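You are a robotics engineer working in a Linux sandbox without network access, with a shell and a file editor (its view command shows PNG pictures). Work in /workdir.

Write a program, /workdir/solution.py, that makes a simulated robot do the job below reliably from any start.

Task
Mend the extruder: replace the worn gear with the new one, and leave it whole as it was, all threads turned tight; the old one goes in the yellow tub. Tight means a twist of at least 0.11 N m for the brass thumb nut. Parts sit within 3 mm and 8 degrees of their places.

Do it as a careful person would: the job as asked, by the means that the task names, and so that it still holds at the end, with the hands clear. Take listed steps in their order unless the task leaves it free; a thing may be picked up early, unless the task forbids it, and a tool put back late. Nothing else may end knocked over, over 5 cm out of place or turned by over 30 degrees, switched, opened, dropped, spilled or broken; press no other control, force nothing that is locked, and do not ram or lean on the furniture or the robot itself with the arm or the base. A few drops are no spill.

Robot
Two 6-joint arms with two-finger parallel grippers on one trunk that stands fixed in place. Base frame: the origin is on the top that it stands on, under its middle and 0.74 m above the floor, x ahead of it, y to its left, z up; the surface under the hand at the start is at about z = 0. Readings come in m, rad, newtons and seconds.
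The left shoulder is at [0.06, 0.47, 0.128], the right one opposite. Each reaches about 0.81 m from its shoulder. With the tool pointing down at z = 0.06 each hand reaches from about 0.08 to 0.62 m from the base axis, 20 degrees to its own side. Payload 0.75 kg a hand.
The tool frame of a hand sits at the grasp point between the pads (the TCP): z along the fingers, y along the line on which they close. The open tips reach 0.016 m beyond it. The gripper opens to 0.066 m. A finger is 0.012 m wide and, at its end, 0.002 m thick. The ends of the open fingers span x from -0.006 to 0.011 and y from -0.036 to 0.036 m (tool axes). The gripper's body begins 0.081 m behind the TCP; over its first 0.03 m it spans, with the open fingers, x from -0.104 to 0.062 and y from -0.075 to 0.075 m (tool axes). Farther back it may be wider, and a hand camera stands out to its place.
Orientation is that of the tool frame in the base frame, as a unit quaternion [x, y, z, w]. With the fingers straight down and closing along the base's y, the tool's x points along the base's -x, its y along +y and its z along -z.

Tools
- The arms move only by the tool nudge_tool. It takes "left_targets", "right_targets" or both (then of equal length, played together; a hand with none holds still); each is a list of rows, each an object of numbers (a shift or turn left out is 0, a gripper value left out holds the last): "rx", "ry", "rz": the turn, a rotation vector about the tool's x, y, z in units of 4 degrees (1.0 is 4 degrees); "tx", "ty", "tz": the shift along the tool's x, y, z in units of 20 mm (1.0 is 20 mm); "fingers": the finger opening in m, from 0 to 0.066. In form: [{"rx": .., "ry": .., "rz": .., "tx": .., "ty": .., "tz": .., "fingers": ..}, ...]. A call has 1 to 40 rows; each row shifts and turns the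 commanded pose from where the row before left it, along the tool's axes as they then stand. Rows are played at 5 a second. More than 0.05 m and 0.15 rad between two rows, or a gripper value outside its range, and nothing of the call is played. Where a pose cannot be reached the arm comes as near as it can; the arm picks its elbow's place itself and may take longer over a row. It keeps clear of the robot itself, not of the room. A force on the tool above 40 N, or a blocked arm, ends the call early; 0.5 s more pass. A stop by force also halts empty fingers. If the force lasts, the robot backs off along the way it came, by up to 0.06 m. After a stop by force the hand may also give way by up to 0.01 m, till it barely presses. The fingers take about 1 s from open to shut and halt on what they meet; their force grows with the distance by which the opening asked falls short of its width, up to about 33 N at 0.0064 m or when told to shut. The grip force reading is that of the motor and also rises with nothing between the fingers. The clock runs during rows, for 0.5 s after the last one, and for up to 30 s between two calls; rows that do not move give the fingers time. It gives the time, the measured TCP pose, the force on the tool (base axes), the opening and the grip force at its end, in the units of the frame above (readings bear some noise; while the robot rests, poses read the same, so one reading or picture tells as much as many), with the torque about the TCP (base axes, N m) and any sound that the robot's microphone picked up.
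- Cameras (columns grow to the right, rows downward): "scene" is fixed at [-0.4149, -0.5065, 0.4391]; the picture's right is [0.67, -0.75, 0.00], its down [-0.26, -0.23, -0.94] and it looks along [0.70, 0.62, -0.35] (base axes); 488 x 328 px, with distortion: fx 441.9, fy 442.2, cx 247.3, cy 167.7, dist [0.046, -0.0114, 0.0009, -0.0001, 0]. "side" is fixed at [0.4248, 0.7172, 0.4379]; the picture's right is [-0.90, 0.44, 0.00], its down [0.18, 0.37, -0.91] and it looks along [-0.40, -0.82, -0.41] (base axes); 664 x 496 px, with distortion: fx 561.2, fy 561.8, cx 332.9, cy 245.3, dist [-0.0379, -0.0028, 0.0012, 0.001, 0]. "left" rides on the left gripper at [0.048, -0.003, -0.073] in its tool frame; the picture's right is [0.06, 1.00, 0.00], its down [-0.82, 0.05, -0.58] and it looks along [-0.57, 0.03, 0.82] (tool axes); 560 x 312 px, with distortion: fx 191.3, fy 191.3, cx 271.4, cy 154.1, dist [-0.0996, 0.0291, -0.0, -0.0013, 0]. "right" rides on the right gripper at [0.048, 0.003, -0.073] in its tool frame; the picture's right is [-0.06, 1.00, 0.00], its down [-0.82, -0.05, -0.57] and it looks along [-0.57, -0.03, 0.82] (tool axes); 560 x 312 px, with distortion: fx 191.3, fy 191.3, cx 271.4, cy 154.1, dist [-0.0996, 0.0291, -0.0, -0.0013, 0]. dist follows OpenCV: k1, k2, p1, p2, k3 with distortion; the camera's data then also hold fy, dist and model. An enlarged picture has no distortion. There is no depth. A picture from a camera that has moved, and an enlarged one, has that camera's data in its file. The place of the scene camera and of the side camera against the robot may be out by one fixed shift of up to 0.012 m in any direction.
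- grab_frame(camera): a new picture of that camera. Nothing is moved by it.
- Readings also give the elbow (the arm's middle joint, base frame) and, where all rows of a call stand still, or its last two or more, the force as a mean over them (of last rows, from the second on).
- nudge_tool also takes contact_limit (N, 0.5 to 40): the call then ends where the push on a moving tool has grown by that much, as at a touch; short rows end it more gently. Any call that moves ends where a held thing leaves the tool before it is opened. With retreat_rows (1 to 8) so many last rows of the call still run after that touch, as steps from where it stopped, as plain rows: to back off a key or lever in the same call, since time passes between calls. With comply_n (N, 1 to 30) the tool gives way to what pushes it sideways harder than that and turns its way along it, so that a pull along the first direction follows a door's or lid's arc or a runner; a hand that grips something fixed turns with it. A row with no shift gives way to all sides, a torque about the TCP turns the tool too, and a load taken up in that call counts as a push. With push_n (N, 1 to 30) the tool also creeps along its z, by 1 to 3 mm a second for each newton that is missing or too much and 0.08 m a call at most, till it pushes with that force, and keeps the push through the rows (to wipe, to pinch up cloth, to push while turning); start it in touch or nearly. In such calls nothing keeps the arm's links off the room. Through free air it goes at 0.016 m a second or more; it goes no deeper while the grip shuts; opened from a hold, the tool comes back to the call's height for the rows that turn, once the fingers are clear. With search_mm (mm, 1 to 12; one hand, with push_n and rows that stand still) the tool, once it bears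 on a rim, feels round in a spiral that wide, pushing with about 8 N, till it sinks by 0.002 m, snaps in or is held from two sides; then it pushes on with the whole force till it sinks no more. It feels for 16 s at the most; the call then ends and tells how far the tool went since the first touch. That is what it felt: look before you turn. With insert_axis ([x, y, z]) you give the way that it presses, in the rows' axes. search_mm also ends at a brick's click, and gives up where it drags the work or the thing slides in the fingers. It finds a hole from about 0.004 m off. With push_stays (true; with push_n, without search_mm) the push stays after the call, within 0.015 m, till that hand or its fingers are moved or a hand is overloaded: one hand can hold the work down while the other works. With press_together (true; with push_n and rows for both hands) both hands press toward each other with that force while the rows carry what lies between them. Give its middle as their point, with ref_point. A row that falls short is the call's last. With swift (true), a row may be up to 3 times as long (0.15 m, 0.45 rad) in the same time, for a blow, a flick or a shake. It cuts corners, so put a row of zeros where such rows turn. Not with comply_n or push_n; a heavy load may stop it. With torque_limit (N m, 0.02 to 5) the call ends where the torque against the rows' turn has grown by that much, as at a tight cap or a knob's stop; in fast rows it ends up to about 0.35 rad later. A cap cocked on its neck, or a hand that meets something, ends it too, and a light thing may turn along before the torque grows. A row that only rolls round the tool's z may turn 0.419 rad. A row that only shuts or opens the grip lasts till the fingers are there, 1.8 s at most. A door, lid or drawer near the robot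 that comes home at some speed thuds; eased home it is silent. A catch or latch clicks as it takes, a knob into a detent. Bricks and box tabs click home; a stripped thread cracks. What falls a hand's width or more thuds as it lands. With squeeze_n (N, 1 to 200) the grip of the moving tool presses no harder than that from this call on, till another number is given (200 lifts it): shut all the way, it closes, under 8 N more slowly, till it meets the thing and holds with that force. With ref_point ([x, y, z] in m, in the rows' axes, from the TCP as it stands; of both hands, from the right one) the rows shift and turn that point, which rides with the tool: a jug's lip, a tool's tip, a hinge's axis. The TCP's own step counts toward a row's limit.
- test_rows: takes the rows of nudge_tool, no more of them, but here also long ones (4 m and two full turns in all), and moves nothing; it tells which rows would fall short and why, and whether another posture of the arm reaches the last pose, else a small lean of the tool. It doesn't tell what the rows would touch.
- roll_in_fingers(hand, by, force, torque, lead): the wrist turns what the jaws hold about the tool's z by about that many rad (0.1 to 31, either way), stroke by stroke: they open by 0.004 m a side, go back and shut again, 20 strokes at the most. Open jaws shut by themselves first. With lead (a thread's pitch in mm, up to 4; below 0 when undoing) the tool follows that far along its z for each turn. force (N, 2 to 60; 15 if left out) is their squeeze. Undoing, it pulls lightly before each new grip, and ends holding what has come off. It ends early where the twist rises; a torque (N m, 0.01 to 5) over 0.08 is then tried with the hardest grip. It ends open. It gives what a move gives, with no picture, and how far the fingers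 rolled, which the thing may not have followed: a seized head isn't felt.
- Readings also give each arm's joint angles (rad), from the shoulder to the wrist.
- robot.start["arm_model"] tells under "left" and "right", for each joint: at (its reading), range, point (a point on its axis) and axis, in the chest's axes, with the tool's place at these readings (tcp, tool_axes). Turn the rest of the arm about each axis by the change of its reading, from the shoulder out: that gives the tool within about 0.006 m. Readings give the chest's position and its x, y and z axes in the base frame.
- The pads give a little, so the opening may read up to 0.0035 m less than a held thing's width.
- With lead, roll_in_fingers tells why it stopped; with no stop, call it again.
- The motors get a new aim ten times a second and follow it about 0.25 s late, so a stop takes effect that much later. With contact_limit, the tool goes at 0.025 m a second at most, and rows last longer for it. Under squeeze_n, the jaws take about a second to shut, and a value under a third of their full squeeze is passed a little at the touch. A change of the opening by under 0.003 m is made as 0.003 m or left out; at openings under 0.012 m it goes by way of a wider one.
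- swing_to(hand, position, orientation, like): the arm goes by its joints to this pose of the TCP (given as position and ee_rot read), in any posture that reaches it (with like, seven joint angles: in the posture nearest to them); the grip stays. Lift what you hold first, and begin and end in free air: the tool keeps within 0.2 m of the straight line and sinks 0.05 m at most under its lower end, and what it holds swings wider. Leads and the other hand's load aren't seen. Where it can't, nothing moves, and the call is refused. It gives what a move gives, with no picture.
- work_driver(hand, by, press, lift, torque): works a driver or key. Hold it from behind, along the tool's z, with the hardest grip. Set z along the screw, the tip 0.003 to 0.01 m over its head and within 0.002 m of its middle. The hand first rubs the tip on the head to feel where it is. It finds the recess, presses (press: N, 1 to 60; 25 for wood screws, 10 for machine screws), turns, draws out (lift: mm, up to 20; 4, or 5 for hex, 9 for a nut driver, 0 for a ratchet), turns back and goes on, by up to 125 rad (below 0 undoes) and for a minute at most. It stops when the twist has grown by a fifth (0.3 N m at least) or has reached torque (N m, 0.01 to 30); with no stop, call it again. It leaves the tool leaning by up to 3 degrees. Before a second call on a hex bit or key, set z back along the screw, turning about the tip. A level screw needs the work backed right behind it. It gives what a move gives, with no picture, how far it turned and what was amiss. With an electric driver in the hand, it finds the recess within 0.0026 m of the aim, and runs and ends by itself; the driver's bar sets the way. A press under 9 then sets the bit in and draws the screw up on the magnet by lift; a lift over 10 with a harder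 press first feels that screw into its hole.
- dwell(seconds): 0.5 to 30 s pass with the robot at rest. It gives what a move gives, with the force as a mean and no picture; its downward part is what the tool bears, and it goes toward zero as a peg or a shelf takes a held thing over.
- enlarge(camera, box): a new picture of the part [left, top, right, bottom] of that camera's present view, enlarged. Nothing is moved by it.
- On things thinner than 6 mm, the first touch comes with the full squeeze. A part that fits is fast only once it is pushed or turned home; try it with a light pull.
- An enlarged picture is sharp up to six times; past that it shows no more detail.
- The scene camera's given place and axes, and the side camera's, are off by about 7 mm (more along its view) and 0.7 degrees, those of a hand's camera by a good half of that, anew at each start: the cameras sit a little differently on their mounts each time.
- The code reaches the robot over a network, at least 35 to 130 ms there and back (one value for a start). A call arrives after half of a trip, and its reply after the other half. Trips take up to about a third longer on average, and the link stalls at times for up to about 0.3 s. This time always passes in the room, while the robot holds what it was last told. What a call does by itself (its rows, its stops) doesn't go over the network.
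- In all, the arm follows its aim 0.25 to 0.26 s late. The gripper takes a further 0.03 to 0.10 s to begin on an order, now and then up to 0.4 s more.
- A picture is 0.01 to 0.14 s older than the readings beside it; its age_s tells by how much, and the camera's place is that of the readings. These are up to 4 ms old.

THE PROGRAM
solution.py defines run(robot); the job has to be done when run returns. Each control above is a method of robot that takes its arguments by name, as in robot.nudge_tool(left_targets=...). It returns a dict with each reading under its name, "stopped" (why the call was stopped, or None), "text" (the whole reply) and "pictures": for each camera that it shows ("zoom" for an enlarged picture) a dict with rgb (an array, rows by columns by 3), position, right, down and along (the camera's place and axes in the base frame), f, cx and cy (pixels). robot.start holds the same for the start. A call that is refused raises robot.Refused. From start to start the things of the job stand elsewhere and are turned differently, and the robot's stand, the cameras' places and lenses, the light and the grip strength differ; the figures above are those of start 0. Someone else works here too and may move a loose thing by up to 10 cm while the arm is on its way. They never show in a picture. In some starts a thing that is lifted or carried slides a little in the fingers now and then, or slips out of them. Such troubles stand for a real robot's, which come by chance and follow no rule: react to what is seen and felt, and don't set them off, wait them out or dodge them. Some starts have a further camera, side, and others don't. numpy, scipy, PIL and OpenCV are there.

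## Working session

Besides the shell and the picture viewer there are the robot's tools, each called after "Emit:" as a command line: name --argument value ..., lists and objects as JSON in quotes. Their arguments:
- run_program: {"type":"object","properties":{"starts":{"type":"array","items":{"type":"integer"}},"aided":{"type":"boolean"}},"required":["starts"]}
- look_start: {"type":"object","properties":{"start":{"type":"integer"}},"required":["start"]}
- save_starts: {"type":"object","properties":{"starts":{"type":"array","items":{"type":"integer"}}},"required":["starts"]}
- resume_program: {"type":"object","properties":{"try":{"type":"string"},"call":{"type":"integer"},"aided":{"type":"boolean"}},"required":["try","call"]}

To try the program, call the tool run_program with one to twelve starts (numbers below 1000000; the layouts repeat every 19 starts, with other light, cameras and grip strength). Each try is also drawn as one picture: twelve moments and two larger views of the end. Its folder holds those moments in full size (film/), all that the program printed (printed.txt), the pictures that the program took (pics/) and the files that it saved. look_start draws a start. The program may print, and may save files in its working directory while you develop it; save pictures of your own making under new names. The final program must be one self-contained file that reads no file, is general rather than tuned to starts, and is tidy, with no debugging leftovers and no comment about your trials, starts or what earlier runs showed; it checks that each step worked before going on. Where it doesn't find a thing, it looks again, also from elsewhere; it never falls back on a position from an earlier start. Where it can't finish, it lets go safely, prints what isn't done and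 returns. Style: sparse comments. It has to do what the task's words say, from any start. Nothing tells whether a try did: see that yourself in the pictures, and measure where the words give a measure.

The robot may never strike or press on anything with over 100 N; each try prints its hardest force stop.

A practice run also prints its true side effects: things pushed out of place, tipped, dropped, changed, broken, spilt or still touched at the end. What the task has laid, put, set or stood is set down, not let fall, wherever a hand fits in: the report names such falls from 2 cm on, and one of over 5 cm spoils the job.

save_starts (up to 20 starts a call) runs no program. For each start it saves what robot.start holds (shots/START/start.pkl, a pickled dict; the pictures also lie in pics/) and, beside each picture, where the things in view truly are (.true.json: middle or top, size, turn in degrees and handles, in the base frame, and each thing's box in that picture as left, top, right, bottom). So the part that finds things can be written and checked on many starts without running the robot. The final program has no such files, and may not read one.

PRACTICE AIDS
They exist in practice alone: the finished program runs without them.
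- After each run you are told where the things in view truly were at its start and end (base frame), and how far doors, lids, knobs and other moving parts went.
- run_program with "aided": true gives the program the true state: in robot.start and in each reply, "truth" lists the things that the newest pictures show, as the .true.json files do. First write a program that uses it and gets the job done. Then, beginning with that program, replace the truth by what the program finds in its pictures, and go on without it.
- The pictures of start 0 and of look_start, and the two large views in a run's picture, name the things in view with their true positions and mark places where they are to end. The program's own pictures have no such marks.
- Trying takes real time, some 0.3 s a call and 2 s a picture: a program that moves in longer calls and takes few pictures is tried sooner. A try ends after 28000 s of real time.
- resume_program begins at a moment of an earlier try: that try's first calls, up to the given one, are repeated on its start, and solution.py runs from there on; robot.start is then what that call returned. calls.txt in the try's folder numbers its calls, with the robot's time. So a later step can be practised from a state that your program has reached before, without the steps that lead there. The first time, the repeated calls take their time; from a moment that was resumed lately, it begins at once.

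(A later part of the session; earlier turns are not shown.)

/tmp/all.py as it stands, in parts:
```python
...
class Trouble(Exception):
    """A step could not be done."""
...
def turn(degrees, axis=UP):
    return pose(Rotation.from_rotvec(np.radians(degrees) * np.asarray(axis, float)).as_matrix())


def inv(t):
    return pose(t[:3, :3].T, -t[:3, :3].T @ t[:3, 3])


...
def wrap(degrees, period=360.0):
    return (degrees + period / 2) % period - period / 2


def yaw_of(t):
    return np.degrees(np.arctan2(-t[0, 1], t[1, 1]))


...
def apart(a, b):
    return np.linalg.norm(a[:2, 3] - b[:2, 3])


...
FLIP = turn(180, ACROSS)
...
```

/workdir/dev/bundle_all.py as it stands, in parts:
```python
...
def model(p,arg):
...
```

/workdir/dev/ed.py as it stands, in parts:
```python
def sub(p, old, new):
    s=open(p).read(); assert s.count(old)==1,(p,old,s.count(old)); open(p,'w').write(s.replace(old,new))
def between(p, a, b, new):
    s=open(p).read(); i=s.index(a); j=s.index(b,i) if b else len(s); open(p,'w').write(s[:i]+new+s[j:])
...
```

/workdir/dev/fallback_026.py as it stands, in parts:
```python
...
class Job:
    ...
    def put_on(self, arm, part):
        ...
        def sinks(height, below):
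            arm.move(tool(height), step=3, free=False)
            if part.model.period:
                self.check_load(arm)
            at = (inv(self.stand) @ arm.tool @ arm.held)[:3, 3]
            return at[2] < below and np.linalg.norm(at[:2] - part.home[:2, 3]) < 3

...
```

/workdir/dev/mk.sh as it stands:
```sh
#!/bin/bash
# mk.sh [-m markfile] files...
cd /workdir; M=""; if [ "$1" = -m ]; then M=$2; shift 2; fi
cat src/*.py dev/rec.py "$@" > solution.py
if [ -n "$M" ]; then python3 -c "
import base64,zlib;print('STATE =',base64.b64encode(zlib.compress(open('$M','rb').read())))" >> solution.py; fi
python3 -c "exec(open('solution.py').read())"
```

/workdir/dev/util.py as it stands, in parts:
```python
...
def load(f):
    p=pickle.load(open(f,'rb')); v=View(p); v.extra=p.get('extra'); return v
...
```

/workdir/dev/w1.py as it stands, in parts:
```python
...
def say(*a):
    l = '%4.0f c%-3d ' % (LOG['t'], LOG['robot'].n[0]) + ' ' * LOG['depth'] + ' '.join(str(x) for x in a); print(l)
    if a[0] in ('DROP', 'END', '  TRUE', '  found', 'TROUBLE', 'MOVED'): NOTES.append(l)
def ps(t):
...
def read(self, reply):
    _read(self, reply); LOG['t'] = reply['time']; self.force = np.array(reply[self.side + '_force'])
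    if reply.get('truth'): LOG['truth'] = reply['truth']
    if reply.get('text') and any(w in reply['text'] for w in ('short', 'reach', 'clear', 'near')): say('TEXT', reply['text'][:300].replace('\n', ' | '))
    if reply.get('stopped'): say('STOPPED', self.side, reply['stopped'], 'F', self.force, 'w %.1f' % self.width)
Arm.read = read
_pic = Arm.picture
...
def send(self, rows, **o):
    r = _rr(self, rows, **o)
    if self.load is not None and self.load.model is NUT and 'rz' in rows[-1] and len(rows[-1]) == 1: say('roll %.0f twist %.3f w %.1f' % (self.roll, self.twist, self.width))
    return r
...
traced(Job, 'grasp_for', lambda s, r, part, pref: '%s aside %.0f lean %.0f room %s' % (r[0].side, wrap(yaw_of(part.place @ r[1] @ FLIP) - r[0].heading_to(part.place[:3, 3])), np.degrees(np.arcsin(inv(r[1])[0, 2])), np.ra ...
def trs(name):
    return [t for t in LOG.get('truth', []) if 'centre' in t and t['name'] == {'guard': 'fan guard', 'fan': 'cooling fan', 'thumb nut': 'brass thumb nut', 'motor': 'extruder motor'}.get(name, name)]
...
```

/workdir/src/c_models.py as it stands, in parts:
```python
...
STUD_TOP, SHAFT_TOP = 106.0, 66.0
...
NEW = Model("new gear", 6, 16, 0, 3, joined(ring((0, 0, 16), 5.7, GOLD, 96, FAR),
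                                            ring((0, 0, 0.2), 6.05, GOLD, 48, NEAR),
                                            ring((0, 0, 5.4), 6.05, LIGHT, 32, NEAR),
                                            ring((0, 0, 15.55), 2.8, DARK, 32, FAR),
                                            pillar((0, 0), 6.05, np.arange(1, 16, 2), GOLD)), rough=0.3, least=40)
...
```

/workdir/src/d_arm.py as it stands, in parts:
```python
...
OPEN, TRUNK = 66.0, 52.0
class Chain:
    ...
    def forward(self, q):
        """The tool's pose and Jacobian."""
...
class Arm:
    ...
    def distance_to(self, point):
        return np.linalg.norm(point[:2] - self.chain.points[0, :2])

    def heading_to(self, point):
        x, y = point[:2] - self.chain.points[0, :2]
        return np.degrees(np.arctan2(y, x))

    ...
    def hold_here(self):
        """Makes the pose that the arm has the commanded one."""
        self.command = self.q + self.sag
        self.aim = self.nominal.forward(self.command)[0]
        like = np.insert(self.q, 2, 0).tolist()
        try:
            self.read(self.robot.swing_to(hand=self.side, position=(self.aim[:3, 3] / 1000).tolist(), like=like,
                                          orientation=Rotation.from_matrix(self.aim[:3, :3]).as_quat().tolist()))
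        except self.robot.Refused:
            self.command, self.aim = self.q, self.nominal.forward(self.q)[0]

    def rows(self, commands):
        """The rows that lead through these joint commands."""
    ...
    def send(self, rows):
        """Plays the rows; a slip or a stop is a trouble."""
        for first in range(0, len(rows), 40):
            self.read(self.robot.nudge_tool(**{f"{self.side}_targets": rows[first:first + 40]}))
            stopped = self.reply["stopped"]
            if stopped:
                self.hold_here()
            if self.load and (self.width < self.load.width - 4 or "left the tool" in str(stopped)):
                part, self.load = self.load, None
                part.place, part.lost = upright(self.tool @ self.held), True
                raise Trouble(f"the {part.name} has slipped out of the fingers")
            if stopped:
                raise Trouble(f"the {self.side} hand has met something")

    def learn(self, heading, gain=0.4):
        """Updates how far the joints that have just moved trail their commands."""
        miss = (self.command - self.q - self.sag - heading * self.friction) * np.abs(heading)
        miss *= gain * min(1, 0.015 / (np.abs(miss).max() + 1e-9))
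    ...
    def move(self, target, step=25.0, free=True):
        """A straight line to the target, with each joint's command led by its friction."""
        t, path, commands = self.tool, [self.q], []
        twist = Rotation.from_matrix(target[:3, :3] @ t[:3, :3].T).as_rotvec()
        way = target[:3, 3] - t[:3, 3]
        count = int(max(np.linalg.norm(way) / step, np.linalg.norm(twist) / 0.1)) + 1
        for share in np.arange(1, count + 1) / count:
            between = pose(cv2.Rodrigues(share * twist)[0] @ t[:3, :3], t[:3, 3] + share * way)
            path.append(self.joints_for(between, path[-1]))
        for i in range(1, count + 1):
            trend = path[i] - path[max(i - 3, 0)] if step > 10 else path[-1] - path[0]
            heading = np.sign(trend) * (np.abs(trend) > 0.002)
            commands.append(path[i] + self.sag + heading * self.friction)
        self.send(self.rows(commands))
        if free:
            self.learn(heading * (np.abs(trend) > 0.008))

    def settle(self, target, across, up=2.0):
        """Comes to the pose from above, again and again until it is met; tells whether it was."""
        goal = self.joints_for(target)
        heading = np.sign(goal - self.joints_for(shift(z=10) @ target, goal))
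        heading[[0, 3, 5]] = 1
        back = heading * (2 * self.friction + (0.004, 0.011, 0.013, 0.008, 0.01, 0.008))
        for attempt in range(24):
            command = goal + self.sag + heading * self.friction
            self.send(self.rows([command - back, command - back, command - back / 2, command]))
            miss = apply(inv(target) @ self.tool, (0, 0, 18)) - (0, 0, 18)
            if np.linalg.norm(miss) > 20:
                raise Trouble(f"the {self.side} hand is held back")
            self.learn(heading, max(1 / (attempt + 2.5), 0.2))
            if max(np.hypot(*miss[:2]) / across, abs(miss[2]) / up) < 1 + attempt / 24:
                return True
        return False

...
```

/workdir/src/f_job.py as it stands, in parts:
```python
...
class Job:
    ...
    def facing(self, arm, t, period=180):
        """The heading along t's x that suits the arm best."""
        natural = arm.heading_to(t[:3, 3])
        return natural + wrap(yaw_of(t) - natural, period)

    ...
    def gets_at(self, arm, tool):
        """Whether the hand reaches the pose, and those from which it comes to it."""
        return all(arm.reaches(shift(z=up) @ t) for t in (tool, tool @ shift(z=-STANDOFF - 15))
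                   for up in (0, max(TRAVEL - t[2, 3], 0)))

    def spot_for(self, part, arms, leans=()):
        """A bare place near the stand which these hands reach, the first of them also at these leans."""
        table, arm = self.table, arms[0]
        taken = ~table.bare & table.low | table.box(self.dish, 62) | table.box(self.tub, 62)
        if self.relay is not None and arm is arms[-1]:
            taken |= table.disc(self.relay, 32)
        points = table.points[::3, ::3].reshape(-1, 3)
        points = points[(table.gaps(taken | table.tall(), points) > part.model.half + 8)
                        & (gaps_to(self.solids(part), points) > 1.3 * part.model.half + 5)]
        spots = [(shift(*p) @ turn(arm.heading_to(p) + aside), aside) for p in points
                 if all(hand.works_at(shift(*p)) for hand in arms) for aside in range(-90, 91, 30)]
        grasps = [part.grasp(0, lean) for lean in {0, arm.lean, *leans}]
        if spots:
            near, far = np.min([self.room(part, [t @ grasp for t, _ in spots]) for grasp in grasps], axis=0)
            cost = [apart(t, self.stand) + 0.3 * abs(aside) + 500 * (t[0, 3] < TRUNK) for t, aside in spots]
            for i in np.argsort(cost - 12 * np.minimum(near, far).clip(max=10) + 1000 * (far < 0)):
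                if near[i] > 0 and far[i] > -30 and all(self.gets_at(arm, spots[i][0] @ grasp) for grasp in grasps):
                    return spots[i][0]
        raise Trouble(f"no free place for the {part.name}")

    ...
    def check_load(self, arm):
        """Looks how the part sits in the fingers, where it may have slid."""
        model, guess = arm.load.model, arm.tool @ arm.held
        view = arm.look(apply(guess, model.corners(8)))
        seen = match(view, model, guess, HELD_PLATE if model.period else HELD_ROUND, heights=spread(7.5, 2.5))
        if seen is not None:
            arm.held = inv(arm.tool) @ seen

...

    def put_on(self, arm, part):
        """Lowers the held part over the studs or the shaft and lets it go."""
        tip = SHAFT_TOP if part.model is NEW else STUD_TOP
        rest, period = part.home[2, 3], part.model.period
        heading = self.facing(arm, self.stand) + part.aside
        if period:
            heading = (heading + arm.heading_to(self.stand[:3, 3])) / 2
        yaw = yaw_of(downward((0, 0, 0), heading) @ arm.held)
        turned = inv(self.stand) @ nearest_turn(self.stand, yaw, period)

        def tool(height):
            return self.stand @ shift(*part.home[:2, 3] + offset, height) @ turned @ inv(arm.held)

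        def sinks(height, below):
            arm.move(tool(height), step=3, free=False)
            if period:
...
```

```bash
cd /workdir && ls runs/030_start87/pics | grep zoom.png | tr '\n' ' ' | tail -c 900; python3 - <<'EOF'
import json,glob,numpy as np
np.set_printoptions(precision=1,suppress=True)
fs=sorted(glob.glob('/workdir/runs/030_start87/pics/*zoom.json'))
print()
print(json.load(open(fs[-1])))
for f in fs[56:]:
    d=json.load(open(f)); print(f.split('/')[-1], 1000*np.array(d['position']), np.round(d['along'],2), np.round(d['right'],2))
EOF
```

```text
ng 171_zoom.png 173_zoom.png 184_zoom.png 196_zoom.png 205_zoom.png 214_zoom.png 228_zoom.png 235_zoom.png 247_zoom.png 252_zoom.png 256_zoom.png 258_zoom.png 268_zoom.png 273_zoom.png 278_zoom.png 280_zoom.png 292_zoom.png 297_zoom.png 301_zoom.png 303_zoom.png 315_zoom.png 316_zoom.png 321_zoom.png 323_zoom.png 336_zoom.png 341_zoom.png 346_zoom.png 351_zoom.png 353_zoom.png 363_zoom.png 364_zoom.png 369_zoom.png 371_zoom.png 376_zoom.png 378_zoom.png 383_zoom.png 389_zoom.png 391_zoom.png 398_zoom.png 435_zoom.png 436_zoom.png 437_zoom.png 442_zoom.png 444_zoom.png 489_zoom.png 490_zoom.png 495_zoom.png 497_zoom.png 542_zoom.png 543_zoom.png 548_zoom.png 550_zoom.png 596_zoom.png 597_zoom.png 601_zoom.png 603_zoom.png 622_zoom.png 625_zoom.png 630_zoom.png 636_zoom.png 638_zoom.png 643_zoom.png 644_zoom.png 649_zoom.png 651_zoom.png 695_zoom.png 696_zoom.png 701_zoom.png 703_zoom.png 
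{'position': [0.1815, -0.1489, 0.13], 'right': [0.2149, -0.9754, -0.0485], 'down': [-0.9049, -0.2176, 0.3658], 'along': [-0.3674, -0.0348, -0.9294], 'f': 522.9, 'cx': 293.7, 'cy': 202.1, 'age_s': 0.046}
321_zoom.json [187.6  -7.  150.4] [ 0.8  0.  -0.6] [-0.  1. -0.]
323_zoom.json [201.1  -5.2  95.4] [ 0.8  0.  -0.6] [-0.  1. -0.]
336_zoom.json [201.8  -6.8 104.7] [ 0.8 -0.  -0.7] [-0.  1. -0.]
341_zoom.json [ 162.9 -316.4  213.4] [-0.5  0.5 -0.7] [-0.7 -0.7 -0. ]
346_zoom.json [ 163.8 -315.7  110.1] [-0.5  0.5 -0.7] [-0.7 -0.7 -0. ]
351_zoom.json [  75.8 -221.9  161.8] [ 0.1 -0.1 -1. ] [-0.7 -0.7 -0. ]
353_zoom.json [ 101.2 -246.8  122.9] [ 0.1 -0.1 -1. ] [-0.7 -0.7 -0. ]
363_zoom.json [  79.  -411.9  323. ] [ 0.2  0.5 -0.8] [-1.   0.3 -0. ]
364_zoom.json [  79.  -411.9  323.3] [ 0.2  0.5 -0.8] [-1.   0.3 -0. ]
369_zoom.json [ 150.2 -301.2  165.4] [-0.4  0.4 -0.8] [-0.7 -0.7  0. ]
371_zoom.json [ 146.1 -297.8  109.7] [-0.4  0.4 -0.8] [-0.7 -0.7  0. ]
376_zoom.json [ 146.6 -298.   122.1] [-0.4  0.4 -0.8] [-0.7 -0.7  0. ]
378_zoom.json [ 149.9 -299.7  224.3] [-0.4  0.4 -0.8] [-0.7 -0.7 -0. ]
383_zoom.json [ 149.7 -295.4  124. ] [-0.4  0.4 -0.8] [-0.7 -0.7 -0. ]
389_zoom.json [  76.  -223.4  162.5] [ 0.1 -0.1 -1. ] [-0.7 -0.7 -0. ]
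391_zoom.json [ 101.  -247.8  124.1] [ 0.1 -0.1 -1. ] [-0.7 -0.7 -0. ]
398_zoom.json [ 102.  -246.6  133.8] [ 0.1 -0.1 -1. ] [-0.7 -0.7 -0. ]
435_zoom.json [  31.4 -379.8  331.7] [ 0.3  0.5 -0.8] [-0.9  0.3 -0.2]
436_zoom.json [  31.3 -379.8  332.1] [ 0.3  0.5 -0.8] [-0.9  0.3 -0.2]
437_zoom.json [  31.1 -379.6  332.8] [ 0.3  0.5 -0.8] [-0.9  0.3 -0.2]
442_zoom.json [  76.5 -297.8  168.6] [ 0.6  0.3 -0.8] [-0.6  0.8 -0.2]
444_zoom.json [  84.8 -304.4  120.7] [ 0.6  0.3 -0.7] [-0.6  0.8 -0.2]
489_zoom.json [  32.4 -386.5  331.6] [ 0.3  0.5 -0.8] [-0.9  0.3 -0.2]
490_zoom.json [  32.4 -386.5  332.1] [ 0.3  0.5 -0.8] [-0.9  0.3 -0.2]
495_zoom.json [ 142.1 -305.1  178.4] [-0.2  0.4 -0.9] [-0.8 -0.6 -0.1]
497_zoom.json [ 152.7 -313.1  128. ] [-0.2  0.4 -0.9] [-0.8 -0.6 -0.1]
542_zoom.json [  34.6 -383.5  327.5] [ 0.3  0.5 -0.8] [-0.9  0.3 -0.2]
543_zoom.json [  34.  -384.3  328. ] [ 0.3  0.5 -0.8] [-0.9  0.3 -0.2]
548_zoom.json [  89.3 -238.7  163.5] [ 0.5 -0.5 -0.7] [0.8 0.6 0.1]
550_zoom.json [  94.9 -246.2  114.7] [ 0.5 -0.5 -0.7] [0.8 0.6 0.1]
596_zoom.json [  37.7 -385.   325.3] [ 0.3  0.5 -0.8] [-1.   0.2 -0.1]
597_zoom.json [  36.9 -385.8  326. ] [ 0.3  0.5 -0.8] [-1.   0.3 -0.1]
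601_zoom.json [ 109.7 -247.4  162.8] [-0. -0. -1.] [-0.8 -0.7  0. ]
603_zoom.json [ 128.7 -277.1  125.6] [-0.  0. -1.] [-0.8 -0.7 -0. ]
622_zoom.json [ 128.9 -278.4  140.8] [-0.  0. -1.] [-0.8 -0.6 -0. ]
625_zoom.json [  80.2 -141.7  222.7] [ 0.2  0.1 -1. ] [-0.4  0.9  0. ]
630_zoom.json [ 129.1 -153.4  135.2] [ 0.6  0.2 -0.8] [-0.3  0.9 -0. ]
636_zoom.json [ 138.9 -176.8  164.3] [-0.1  0.6 -0.8] [-0.9 -0.4 -0.1]
638_zoom.json [ 161.5 -180.7  119.3] [-0.1  0.6 -0.8] [-0.9 -0.3 -0.1]
643_zoom.json [  71.  -260.   317.5] [ 0.2  0.6 -0.8] [-1.   0.2 -0.1]
644_zoom.json [  70.9 -260.   317.9] [ 0.2  0.6 -0.8] [-1.   0.2 -0.1]
649_zoom.json [  78.8 -164.7  155.8] [ 0.7  0.3 -0.6] [-0.4  0.9  0. ]
651_zoom.json [  95.1 -168.4  107.4] [ 0.7  0.3 -0.6] [-0.3  0.9  0. ]
695_zoom.json [  70.5 -254.   321.1] [ 0.2  0.6 -0.8] [-1.   0.1 -0.1]
696_zoom.json [  70.4 -254.   321.6] [ 0.1  0.6 -0.8] [-1.   0.1 -0.1]
701_zoom.json [ 165.4 -144.9  177.7] [-0.4 -0.1 -0.9] [ 0.2 -1.  -0.1]
703_zoom.json [ 181.5 -148.9  130. ] [-0.4 -0.  -0.9] [ 0.2 -1.  -0.1]
```

```bash
cd /workdir && sed -n 349,388p runs/030_start87/calls.txt | tr '\n' ';'; cat > dev/diag1.py <<'EOF'
def run(robot):
    s = robot.start
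    print('\n'.join(l for l in s['text'].split('\n') if not l.startswith(('left', 'chest'))))
    print(robot.test_rows(right_targets=[{"tz": -0.05}])['text'])
    print(s['arm_model']['right']['range'])
EOF
cat dev/diag1.py > solution.py
```

```text
349 562.8 s nudge_tool;350 564.2 s nudge_tool;351 564.4 s enlarge;352 569.7 s nudge_tool;353 571.4 s nudge_tool;354 572.8 s nudge_tool;355 577.5 s nudge_tool;356 578.9 s nudge_tool;357 580.3 s nudge_tool;358 581.8 s nudge_tool;359 583.2 s nudge_tool;360 584.6 s nudge_tool;361 586.1 s nudge_tool;362 587.5 s nudge_tool;363 589.0 s nudge_tool;364 590.4 s nudge_tool;365 591.9 s nudge_tool;366 593.3 s nudge_tool;367 594.8 s nudge_tool;368 596.2 s nudge_tool;369 597.6 s nudge_tool;370 599.1 s nudge_tool;371 600.5 s nudge_tool;372 602.0 s nudge_tool;373 603.4 s nudge_tool;374 604.8 s nudge_tool;375 606.3 s nudge_tool;376 607.7 s nudge_tool;377 609.1 s nudge_tool;378 610.9 s nudge_tool;379 612.1 s nudge_tool;380 617.6 s nudge_tool;381 620.4 s nudge_tool;382 622.1 s nudge_tool;383 623.7 s nudge_tool;384 625.7 s nudge_tool;385 629.2 s nudge_tool;386 629.3 s enlarge;387 631.3 s enlarge;388 639.1 s enlarge;
```

Emit:
resume_program --try "030_start87" --call 352

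```text
start 87: the program ran to its end; ended at 570 s after 1 calls; force stops 0; side effects: ex sink is still touched; picture: runs/033_start87/film.png
truly, at the start (base frame, m): extruder motor middle [0.165, -0.022, 0.053], turned -130.0 degrees; idler lever middle [0.15, -0.029, 0.06], turned -130.0 degrees; aluminium spacer middle [0.163, 0.0, 0.06], turned -130.0 degrees; heat sink middle [0.165, -0.022, 0.076], turned -130.0 degrees; cooling fan middle [0.165, -0.022, 0.087], turned -130.0 degrees; fan guard middle [0.165, -0.022, 0.095], turned -130.0 degrees; new gear middle [0.299, 0.299, 0.012], turned -64.0 degrees; brass thumb nut middle [0.163, 0.0, 0.104], turned -130.0 degrees; brass thumb nut middle [0.167, -0.044, 0.104], turned -130.0 degrees; worn gear middle [0.165, -0.022, 0.06], turned -130.0 degrees; yellow tub top [0.287, -0.234, 0.004], turned -106.0 degrees; extruder leaflet middle [0.498, -0.073, 0.133], turned -90.0 degrees; yellow tub middle [0.287, -0.234, 0.015], turned -106.0 degrees; spare part dish middle [0.299, 0.299, 0.006], turned -64.0 degrees
truly, at the end (base frame, m): extruder motor middle [0.165, -0.022, 0.053], turned -130.0 degrees; idler lever middle [0.149, -0.029, 0.06], turned -130.0 degrees; aluminium spacer middle [0.163, 0.0, 0.06], turned -130.0 degrees; heat sink middle [0.112, -0.269, 0.031], turned 44.0 degrees; cooling fan middle [0.236, -0.105, 0.005], turned -85.0 degrees; fan guard middle [0.147, -0.136, 0.003], turned -134.0 degrees; new gear middle [0.299, 0.299, 0.012], turned -64.0 degrees; brass thumb nut middle [0.271, 0.043, 0.007], turned -156.0 degrees; brass thumb nut middle [0.268, -0.054, 0.007], turned 175.0 degrees; worn gear middle [0.165, -0.022, 0.06], turned -130.0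 degrees; yellow tub top [0.287, -0.234, 0.004], turned -106.0 degrees; yellow tub middle [0.287, -0.234, 0.015], turned -106.0 degrees; spare part dish middle [0.299, 0.299, 0.006], turned -64.0 degrees; teal t-shirt middle [0.407, -0.552, 0.048], its own corners (two of the hem, then the upper outer ends) [[0.313, -0.561, 0.007], [0.417, -0.534, 0.006], [0.326, -0.682, 0.016], [0.338, -0.493, 0.005]], the middle of its top edge [0.517, -0.585, 0.009], 12% lying open; wash basket middle [0.415, -0.575, 0.043], turned -90.0 degrees; extruder leaflet middle [0.498, -0.073, 0.133], turned -90.0 degrees
time: 569.7
right_position: [0.1145, -0.279, 0.0425]
right_ee_rot: [0.877, -0.32, -0.331, -0.135]
right_force: [-0.5, 2.6, 3.3]
right_wrist_torque: [-0.14, -0.14, -0.06]
right_width: 0.0416
right_gripper_force: 32.7
right_joint angles: [0.585, -0.173, 0.0, 2.686, 0.848, 1.04, -2.457]
right_elbow: [0.0661, -0.4659, 0.4341]
right hand out of reach, approached as far as the arm can: row 23 (row 23: the arm would meet the robot's body; short by 0.001 m and 0.105 rad)
right joints allow a turn about the tool's z of: [2.269, 0.0]
every row is in reach
[[-3.05433, 3.05433], [-1.81514, 1.22173], [0.0, 0.0], [0.03491, 3.10669], [-3.05433, 3.05433], [-1.8326, 2.19911], [-3.05433, 3.05433]]
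```

```bash
cd /workdir && cp dev/clean_030.py solution.py; for d in runs/030_start*; do echo -n "$d: $(wc -l < $d/calls.txt) calls; swings: "; grep swing $d/calls.txt | awk '{printf "%s ", $1}'; echo; done; cat src/c_models.py; grep -h "turn_over" -A1 runs/02[789]_*/printed.txt | grep spot_for | head; grep -h "TEXT" runs/0*/printed.txt | head
```

```text
runs/030_start85: 651 calls; swings: 1 2 
runs/030_start86: 661 calls; swings: 1 2 
runs/030_start87: 686 calls; swings: 1 2 269 314 
runs/030_start88: 621 calls; swings: 1 2 
runs/030_start89: 598 calls; swings: 1 2 
runs/030_start90: 664 calls; swings: 1 2 
runs/030_start91: 591 calls; swings: 1 2 
runs/030_start92: 670 calls; swings: 1 2 306 
runs/030_start93: 619 calls; swings: 1 2 
runs/030_start94: 621 calls; swings: 1 2 
runs/030_start95: 698 calls; swings: 1 2 
runs/030_start96: 605 calls; swings: 1 2 


# ---------------------------------------------------------------- shapes

def finger_edges(width):
    edges = []
    for s in (1, -1):
        y = s * width / 2
        edges += [line((7.25, y, 16.1), (-0.75, y - 0.14 * s, 15.9), (0, -s, 0), DARK, 6),
                  line((8.7, y + 2.94 * s, 13.55), (14.35, y + 15.2 * s, -14.45), (1, 0, 1), DARK, 14),
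                  line((-2.43, y + 0.1 * s, 13.55), (-18.4, y + 4.62 * s, -30.45), (0, -s, 0), DARK, 14)]
    return np.vstack(edges)


FINGER_PIECES = [
    [(8.6, -0.4, 16.5), (8.6, 2.4, 16.5), (-2, -0.6, 16.5), (20, 27, -40), (-31, 7.6, -66), (20, 30, -66)],
    [(20, 4, -30), (20, 70, -30), (30, 3, -43), (30, 70, -43), (20, 4, -66), (20, 70, -66)]]


def hull_mask(view, point_sets):
    mask = np.zeros(view.rgb.shape[:2], np.uint8)
    for points in point_sets:
        cv2.fillConvexPoly(mask, cv2.convexHull(view.project(points).round().astype(np.int32)), 1)
    return cv2.dilate(mask, np.ones((7, 7), np.uint8))


def finger_outline(width):
    return [(np.array(piece) + (0, width / 2, 0)) * (1, s, 1) for piece in FINGER_PIECES for s in (1, -1)]


def hand_points(width):
    """Points round the open fingertips, and round the rest of the hand and its camera's line of sight."""
    fingers = [grid_of((-2 - 0.36 * d, 3, 8 + 0.2 * d), (s * width / 2, s * (width / 2 + 3 + 0.44 * d)), [16 - d])
               for d in (5, 17, 30, 45, 60) for s in (1, -1)]
    rail = grid_of((-35, -16, 3, 22), spread(75, 15), [-65])
    bracket = grid_of((-104, -87, -70, -53), (-25, 0, 25), [-85])
    bracket_end = grid_of([-112], (-28, 0, 28), (-105, -125, -145))
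    camera, sight = grid_of((35, 48, 62), (-10, 10), [-66]), np.linspace((44, 0, -60), (28, 0, -20), 4)
    wrist = grid_of((-45, 45), (-45, 0, 45), (-115, -155, -195))
    return joined(*fingers[:4]), joined(*fingers[4:], rail, bracket, bracket_end, camera, sight, wrist)


def joined(*arrays):
    return np.vstack(arrays)


def wall_line(half, z, colour, count):
    """A level line round an upright square block; the colour is that below it."""
    edges = rectangle((0, 0, z), (half, half), colour, (count, count), 6, NEAR)
    edges[:, 6:9] = 0.05 * edges[:, 6:9] + UP
    return edges


STUDS = [(15.5, 15.5), (-15.5, -15.5)]
HOLES = STUDS + [(15.5, -15.5), (-15.5, 15.5)]
STUD_TOP, SHAFT_TOP = 106.0, 66.0


class Model:
    """What a thing looks like. Its origin is in the middle of its underside.

    The outline serves for searching, in steps of at most `step`; it repeats every `period` degrees (0: round)."""

    def __init__(self, name, half, height, period, step, outline, details=(), boxes=(), rough=0.0, least=25):
        self.name, self.half, self.height, self.period, self.step = name, half, height, period, step
        self.outline, self.edges = outline, joined(outline, *details)
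        self.boxes, self.rough, self.least = list(boxes), rough, least

    def corners(self, margin=0.0):
        side = self.half + margin
        return grid_of((-side, side), (-side, side), (0, self.height))

    def box(self, t, margin=0.0):
        return t, self.corners(margin)[0] - margin * UP, self.corners(margin)[-1] + margin * UP


SINK = Model("heat sink", 21, 12, 180, 1.25, joined(
    *[ring((*h, 10.9), 4.52, LIGHT, 12) for h in HOLES], *[ring((*h, 10.8), 2.43, DARK, 12) for h in HOLES],
    *[rectangle((0, 4.87 * i, 11.35), (21.05 if abs(i) < 2 else 10.06, 0.93), LIGHT, (5, 1), 0.75)
      for i in range(-4, 5)]), least=70)
FAN = Model("fan", 21, 10, 90, 4, joined(block((0, 0, 9.05), (20.91, 20.91), -0.3, DARK, (16, 16), 4),
                                         ring((0, 0, 8.9), 8.07, LIGHT, 24)),
            [ring((0, 0, 8.9), 2.29, BLUE, 12)], least=45)
SINK_BACK = Model("heat sink", 21, 12, 90, 3, joined(rectangle((0, 0, 11.7), (20.8, 20.8), EITHER, (14, 14), 4),
                                                     *[ring((*h, 11.5), 2.4, DARK, 12) for h in HOLES]), least=60)
FAN_BACK = Model("fan", 21, 10, 90, 4, block((0, 0, 9.05), (20.91, 20.91), -0.3, DARK, (16, 16), 4), least=45)
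GUARD = Model("guard", 21, 6, 180, 4, block((0, 0, 5.47), (20.85, 20.85), 0.15, GREEN, (16, 16), 4),
              [rectangle((0, 4.98 * i, 6), ((16.8, 15.8, 10.8, 8.8)[abs(i)], 1.41), negative(GREEN), (6, 1), 1)
               for i in range(-3, 4)], least=60)
NUT = Model("thumb nut", 10, 13, 0, 3, joined(ring((0, 0, 12.3), 9.6, BRASS, 96, FAR),
                                              ring((0, 0, 4.2), 9.6, BRASS, 96, NEAR)), rough=0.4, least=40)
WORN = Model("worn gear", 6, 16, 0, 3, joined(ring((0, 0, 15), 6.17, BLUE, 64, FAR),
                                              ring((0, 0, 5.7), 6.17, BLUE, 64, NEAR),
                                              pillar((0, 0), 6.17, (7, 9, 11, 13), BLUE)))
NEW = Model("new gear", 6, 16, 0, 3, joined(ring((0, 0, 16), 5.7, GOLD, 96, FAR),
                                            ring((0, 0, 0.2), 6.05, GOLD, 48, NEAR),
                                            ring((0, 0, 5.4), 6.05, LIGHT, 32, NEAR),
                                            ring((0, 0, 15.55), 2.8, DARK, 32, FAR),
                                            pillar((0, 0), 6.05, np.arange(1, 16, 2), GOLD)), rough=0.3, least=40)
TUB = Model("yellow tub", 60, 30, 90, 7, block((0, 0, 29), (60, 60), 2, BRASS, (24, 24), 12), rough=1.0, least=35)
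DISH = Model("dish", 60, 12, 90, 7, rectangle((0, 0, 11), (60, 60), negative(BRASS), (16, 16), 12), rough=1.0, least=35)

CLAMPS = (26.42, -26.42)
# Its base, the clamps, the motor, the studs, and the lever on either side.
STAND_SOLIDS = [((-65, -50, 0), (65, 50, 12)), ((-31, -14, 0), (31, 14, 31)), ((-21, -21, 0), (21, 21, 70)),
                *[((x - 3, y - 3, 0), (x + 3, y + 3, STUD_TOP)) for x, y in STUDS],
                ((10, -42, 50), (24, 0, 68)), ((-24, 0, 50), (-10, 42, 68))]
STAND_OUTLINE = joined(rectangle((0, 0, 9.1), (65.38, 50.32), BLUE, (30, 24), 4, FAR),
                       *[block((x, 0, 28.6), (4.57, 13.87), 10, RED, (4, 12), 1.5) for x in CLAMPS])
STAND_DETAILS = joined(*[ring((x, 0, 31.1), 0.95, DARK, 6) for x in CLAMPS],
                       rectangle((0, 0, 48.8), (21.03, 21.03), negative(BLUE), (12, 12), 5, FAR),
                       wall_line(21.03, 41.3, DARK, 12))
POST_DETAILS = joined(*[ring((*s, 69.3), 5.4, EITHER, 16, FAR) for s in STUDS],
                      *[pillar(s, 5.4, (60, 63, 66, 69), EITHER) for s in STUDS])
STUD_DETAILS = joined(*[pillar(s, 1.74, np.arange(74, 93, 2), EITHER) for s in STUDS])


def stand_model(mounted):
    """The stand with the motor and these (model, pose) pairs on it."""
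    outline, details = [STAND_OUTLINE], [STAND_DETAILS, STUD_DETAILS]
    boxes = [(np.eye(4), (-20.3, -20.3, 10), (20.3, 20.3, 48.3))]
    boxes += [(shift(*s), (-1.1, -1.1, 70), (1.1, 1.1, STUD_TOP)) for s in STUDS]
    plates = [(model, t) for model, t in mounted if model.period]
    for model, t in plates[-1:] + [m for m in mounted if m[0] is NUT]:
        edges = moved(model.edges[::3 if model is NUT else 1], t)
        first = len(model.outline) if model in (FAN, GUARD) else 0
        outline.append(edges[:first])
        details.append(edges[first:])
        boxes.append((t, (-6.7, -6.7, 4.5), (6.7, 6.7, 12)) if model is NUT else
                     (t, (-20.3, -20.3, 70 - t[2, 3]), (20.3, 20.3, model.height - 1.4)))
    if not plates:
        details.append(POST_DETAILS)
    return Model("extruder", 66, 111, 180, 7, joined(*outline), details, boxes, least=60)
 591 c357  spot_for heat sink [R] (41.0, -49.0)
 708 c433  spot_for heat sink [R] (41.0, -49.0)
 830 c511  spot_for heat sink [R] (41.0, -49.0)
 952 c591  spot_for heat sink [R] (41.0, -49.0)
1072 c669  spot_for heat sink [R] (41.0, -49.0)
1190 c746  spot_for heat sink [R] (41.0, -49.0)
1309 c824  spot_for heat sink [R] (41.0, -49.0)
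1429 c901  spot_for heat sink [R] (41.0, -49.0)
1548 c980  spot_for heat sink [R] (41.0, -49.0)
1668 c1059  spot_for heat sink [R] (41.0, -49.0)
```

```bash
cd /workdir && cat src/a_geom.py; cat dev/ed.py
```

```text
"""Replaces the extruder's worn gear. Lengths are in mm, poses are 4 x 4 matrices."""
from functools import partial

import cv2
import numpy as np
from scipy.spatial.transform import Rotation

ACROSS, UP = np.eye(3)[1:]


class Trouble(Exception):
    """A step could not be done."""


class Lost(Trouble):
    """A part was sought in vain."""


# ---------------------------------------------------------------- geometry

def pose(rot=np.eye(3), at=(0, 0, 0)):
    t = np.eye(4)
    t[:3, :3], t[:3, 3] = rot, at
    return t


def shift(x=0.0, y=0.0, z=0.0):
    return pose(at=(x, y, z))


def turn(degrees, axis=UP):
    return pose(Rotation.from_rotvec(np.radians(degrees) * np.asarray(axis, float)).as_matrix())


def inv(t):
    return pose(t[:3, :3].T, -t[:3, :3].T @ t[:3, 3])


def apply(t, points):
    return np.asarray(points, float) @ t[:3, :3].T + t[:3, 3]


def from_vec(v):
    return pose(cv2.Rodrigues(np.array(v[3:], float))[0], v[:3])


def to_vec(t):
    return np.r_[t[:3, 3], Rotation.from_matrix(t[:3, :3]).as_rotvec()]


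def unit(v):
    v = np.asarray(v, float)
    return v / (np.linalg.norm(v, axis=-1, keepdims=True) + 1e-12)


def wrap(degrees, period=360.0):
    return (degrees + period / 2) % period - period / 2


def yaw_of(t):
    return np.degrees(np.arctan2(-t[0, 1], t[1, 1]))


def tilt_of(t):
    return np.degrees(np.arccos(np.clip(t[2, 2], -1, 1)))


def upright(t):
    return shift(*t[:3, 3]) @ turn(yaw_of(t))


def nearest_turn(t, yaw, period):
    """Of the poses that look alike, one every period, the one nearest to that yaw."""
    off = yaw - yaw_of(t)
    return t @ turn(off - wrap(off, period) if period else off)


def apart(a, b):
    return np.linalg.norm(a[:2, 3] - b[:2, 3])


def gaps_to(boxes, points, steep=1.0):
    """How far the points are from the boxes (pose, low corner, high corner); heights count `steep` times."""
    gaps = np.inf
    for t, low, high in boxes:
        p = apply(inv(t), points)
        gaps = np.minimum(gaps, (np.maximum(low - p, p - high) * (1, 1, steep)).max(-1))
    return gaps


FLIP = turn(180, ACROSS)


def downward(at, yaw):
    """The tool pointing down, its camera looking towards the heading yaw."""
    return shift(*at) @ turn(yaw) @ FLIP


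def sub(p, old, new):
    s=open(p).read(); assert s.count(old)==1,(p,old,s.count(old)); open(p,'w').write(s.replace(old,new))
def between(p, a, b, new):
    s=open(p).read(); i=s.index(a); j=s.index(b,i) if b else len(s); open(p,'w').write(s[:i]+new+s[j:])
A,B,C,D,T,F=['/workdir/src/'+n for n in 'a_geom.py b_vision.py c_models.py d_arm.py e_table.py f_job.py'.split()]
```

```bash
cd /workdir && python3 - <<'EOF'
exec(open('/workdir/dev/ed.py').read())
sub(A, '''from functools import partial
''', '''from contextlib import suppress
from functools import partial
''')
sub(D, '''        try:
            self.read(self.robot.swing_to(hand=self.side, position=(self.aim[:3, 3] / 1000).tolist(), like=like,
                                          orientation=Rotation.from_matrix(self.aim[:3, :3]).as_quat().tolist()))
        except self.robot.Refused:
            self.command, self.aim = self.q, self.nominal.forward(self.q)[0]
''', '''        with suppress(self.robot.Refused):
            self.read(self.robot.swing_to(hand=self.side, position=(self.aim[:3, 3] / 1000).tolist(), like=like,
                                          orientation=Rotation.from_matrix(self.aim[:3, :3]).as_quat().tolist()))
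''')
sub(D, '''        """Plays the rows; a slip or a stop is a trouble."""
''', '''        """Plays the rows and tells whether all were in reach; a slip or a stop is a trouble."""
''')
sub(D, '''            stopped = self.reply["stopped"]
            if stopped:
                self.hold_here()
''', '''            stopped, short = self.reply["stopped"], "out of reach" in self.reply["text"]
            if stopped or short:
                self.hold_here()
''')
sub(D, '''                raise Trouble(f"the {self.side} hand has met something")
''', '''                raise Trouble(f"the {self.side} hand has met something")
            if short:
                return False
        return True
''')
sub(D, '''        self.send(self.rows(commands))
        if free:
''', '''        if self.send(self.rows(commands)) and free:
''')
sub(D, '''            self.send(self.rows([command - back, command - back, command - back / 2, command]))
''', '''            if not self.send(self.rows([command - back, command - back, command - back / 2, command])):
                break
''')
sub(F, '''            cost = [apart(t, self.stand) + 0.3 * abs(aside) + 500 * (t[0, 3] < TRUNK) for t, aside in spots]
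''', '''            cramped = [t[0, 3] < TRUNK or bool(leans) and arm.distance_to(t[:3, 3]) < 270 for t, _ in spots]
            cost = [apart(t, self.stand) + 0.3 * abs(aside) for t, aside in spots] + 500 * np.array(cramped)
''')
between(F, '''    def put_on(self, arm, part):''', '''        def tool(height):''', '''    def turn_on_stand(self, arm, part):
        """How the held part is to be turned: a plate as it was, or else half round; a round one to suit the hand."""
        tool = self.stand @ part.home @ inv(arm.held)
        if not part.model.period:
            return turn(self.facing(arm, self.stand) + part.aside - yaw_of(tool @ FLIP))
        aside = abs(wrap(yaw_of(tool @ FLIP) - arm.heading_to(self.stand[:3, 3])))
        return turn(0 if aside < 90 or aside < 140 and self.gets_at(arm, tool) else 180)

    def put_on(self, arm, part):
        """Lowers the held part over the studs or the shaft and lets it go."""
        tip = SHAFT_TOP if part.model is NEW else STUD_TOP
        rest, turned = part.home[2, 3], self.turn_on_stand(arm, part)

''')
sub(F, '''            if period:
                self.check_load(arm)
''', '''            if part.model.period:
                self.check_load(arm)
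''')
EOF
grep -h "(41.0, -49.0)" -A1 runs/02[6789]_*/printed.txt | grep -- "->" | cut -c1-100 | sort -u -k4 | head -20; awk 'length>120' src/*.py; grep -c "out of reach" runs/031_*/printed.txt; grep -n "out of reach" src/*.py
```

```text
 768 c494   -> (-5.0 -195.0 0.0 y162.1 t0.0)
 526 c358   -> (130.0 -195.0 0.0 y46.3 t0.0)
 418 c274   -> (130.0 -210.0 0.0 y16.0 t0.0)
 392 c254   -> (130.0 180.0 0.0 y13.6 t0.0)
 601 c347   -> (145.0 -135.0 0.0 y17.9 t0.0)
 518 c299   -> (175.0 -195.0 0.0 y95.7 t0.0)
 599 c356   -> (190.0 255.0 0.0 y-118.8 t0.0)
 916 c500   -> (205.0 105.0 0.0 y-128.3 t0.0)
 486 c303   -> (25.0 -255.0 0.0 y37.2 t0.0)
 552 c326   -> (250.0 240.0 0.0 y-110.5 t0.0)
2133 c801   -> (265.0 240.0 0.0 y-78.3 t0.0)
 591 c357   -> (295.0 -90.0 0.0 y119.1 t0.0)
 564 c338   -> (325.0 -315.0 0.0 y1.3 t0.0)
 512 c319   -> (325.0 390.0 0.0 y73.2 t0.0)
 664 c417   -> (340.0 375.0 0.0 y11.3 t0.0)
 748 c404   -> (355.0 -345.0 0.0 y-6.3 t0.0)
 924 c514   -> (40.0 -270.0 0.0 y33.5 t0.0)
1106 c566   -> (70.0 -165.0 0.0 y58.6 t0.0)
 560 c342   -> (70.0 -180.0 0.0 y55.8 t0.0)
 748 c441   -> (70.0 225.0 0.0 y-147.7 t0.0)
runs/031_start87/printed.txt:0
runs/031_start96/printed.txt:0
src/d_arm.py:164:            stopped, short = self.reply["stopped"], "out of reach" in self.reply["text"]
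src/f_job.py:566:        raise Trouble(f"the {part.name} is out of reach")
```

```bash
cd /workdir && python3 - <<'EOF'
exec(open('/workdir/dev/ed.py').read())
sub('/workdir/dev/w1.py', "def trs(name):", '''_tos = Job.turn_on_stand
def turn_on_stand(self, arm, part):
    r = _tos(self, arm, part); t = self.stand @ part.home @ r @ inv(arm.held)
    say('TURN', part.name[:5], round(yaw_of(r)), 'aside', round(wrap(yaw_of(t @ FLIP) - arm.heading_to(self.stand[:3, 3])))); return r
Job.turn_on_stand = turn_on_stand
def trs(name):''')
sub('/workdir/dev/w1.py', "('DROP', 'END',", "('TURN', 'SHORT', 'DROP', 'END',")
sub('/workdir/dev/w1.py', """    if reply.get('text') and any(w in reply['text'] for w in ('short', 'reach', 'clear', 'near')): say('TEXT', reply['text'][:300].replace('\\n', ' | '))
""", """    for l in reply.get('text', '').split('\\n'):
        if not l.startswith('truth') and any(w in l for w in ('short', 'reach', 'clear', 'near')): say('SHORT', l[-110:])
""")
EOF
dev/mk.sh dev/w1.py dev/drop2.py
```

```text
(no output)
```

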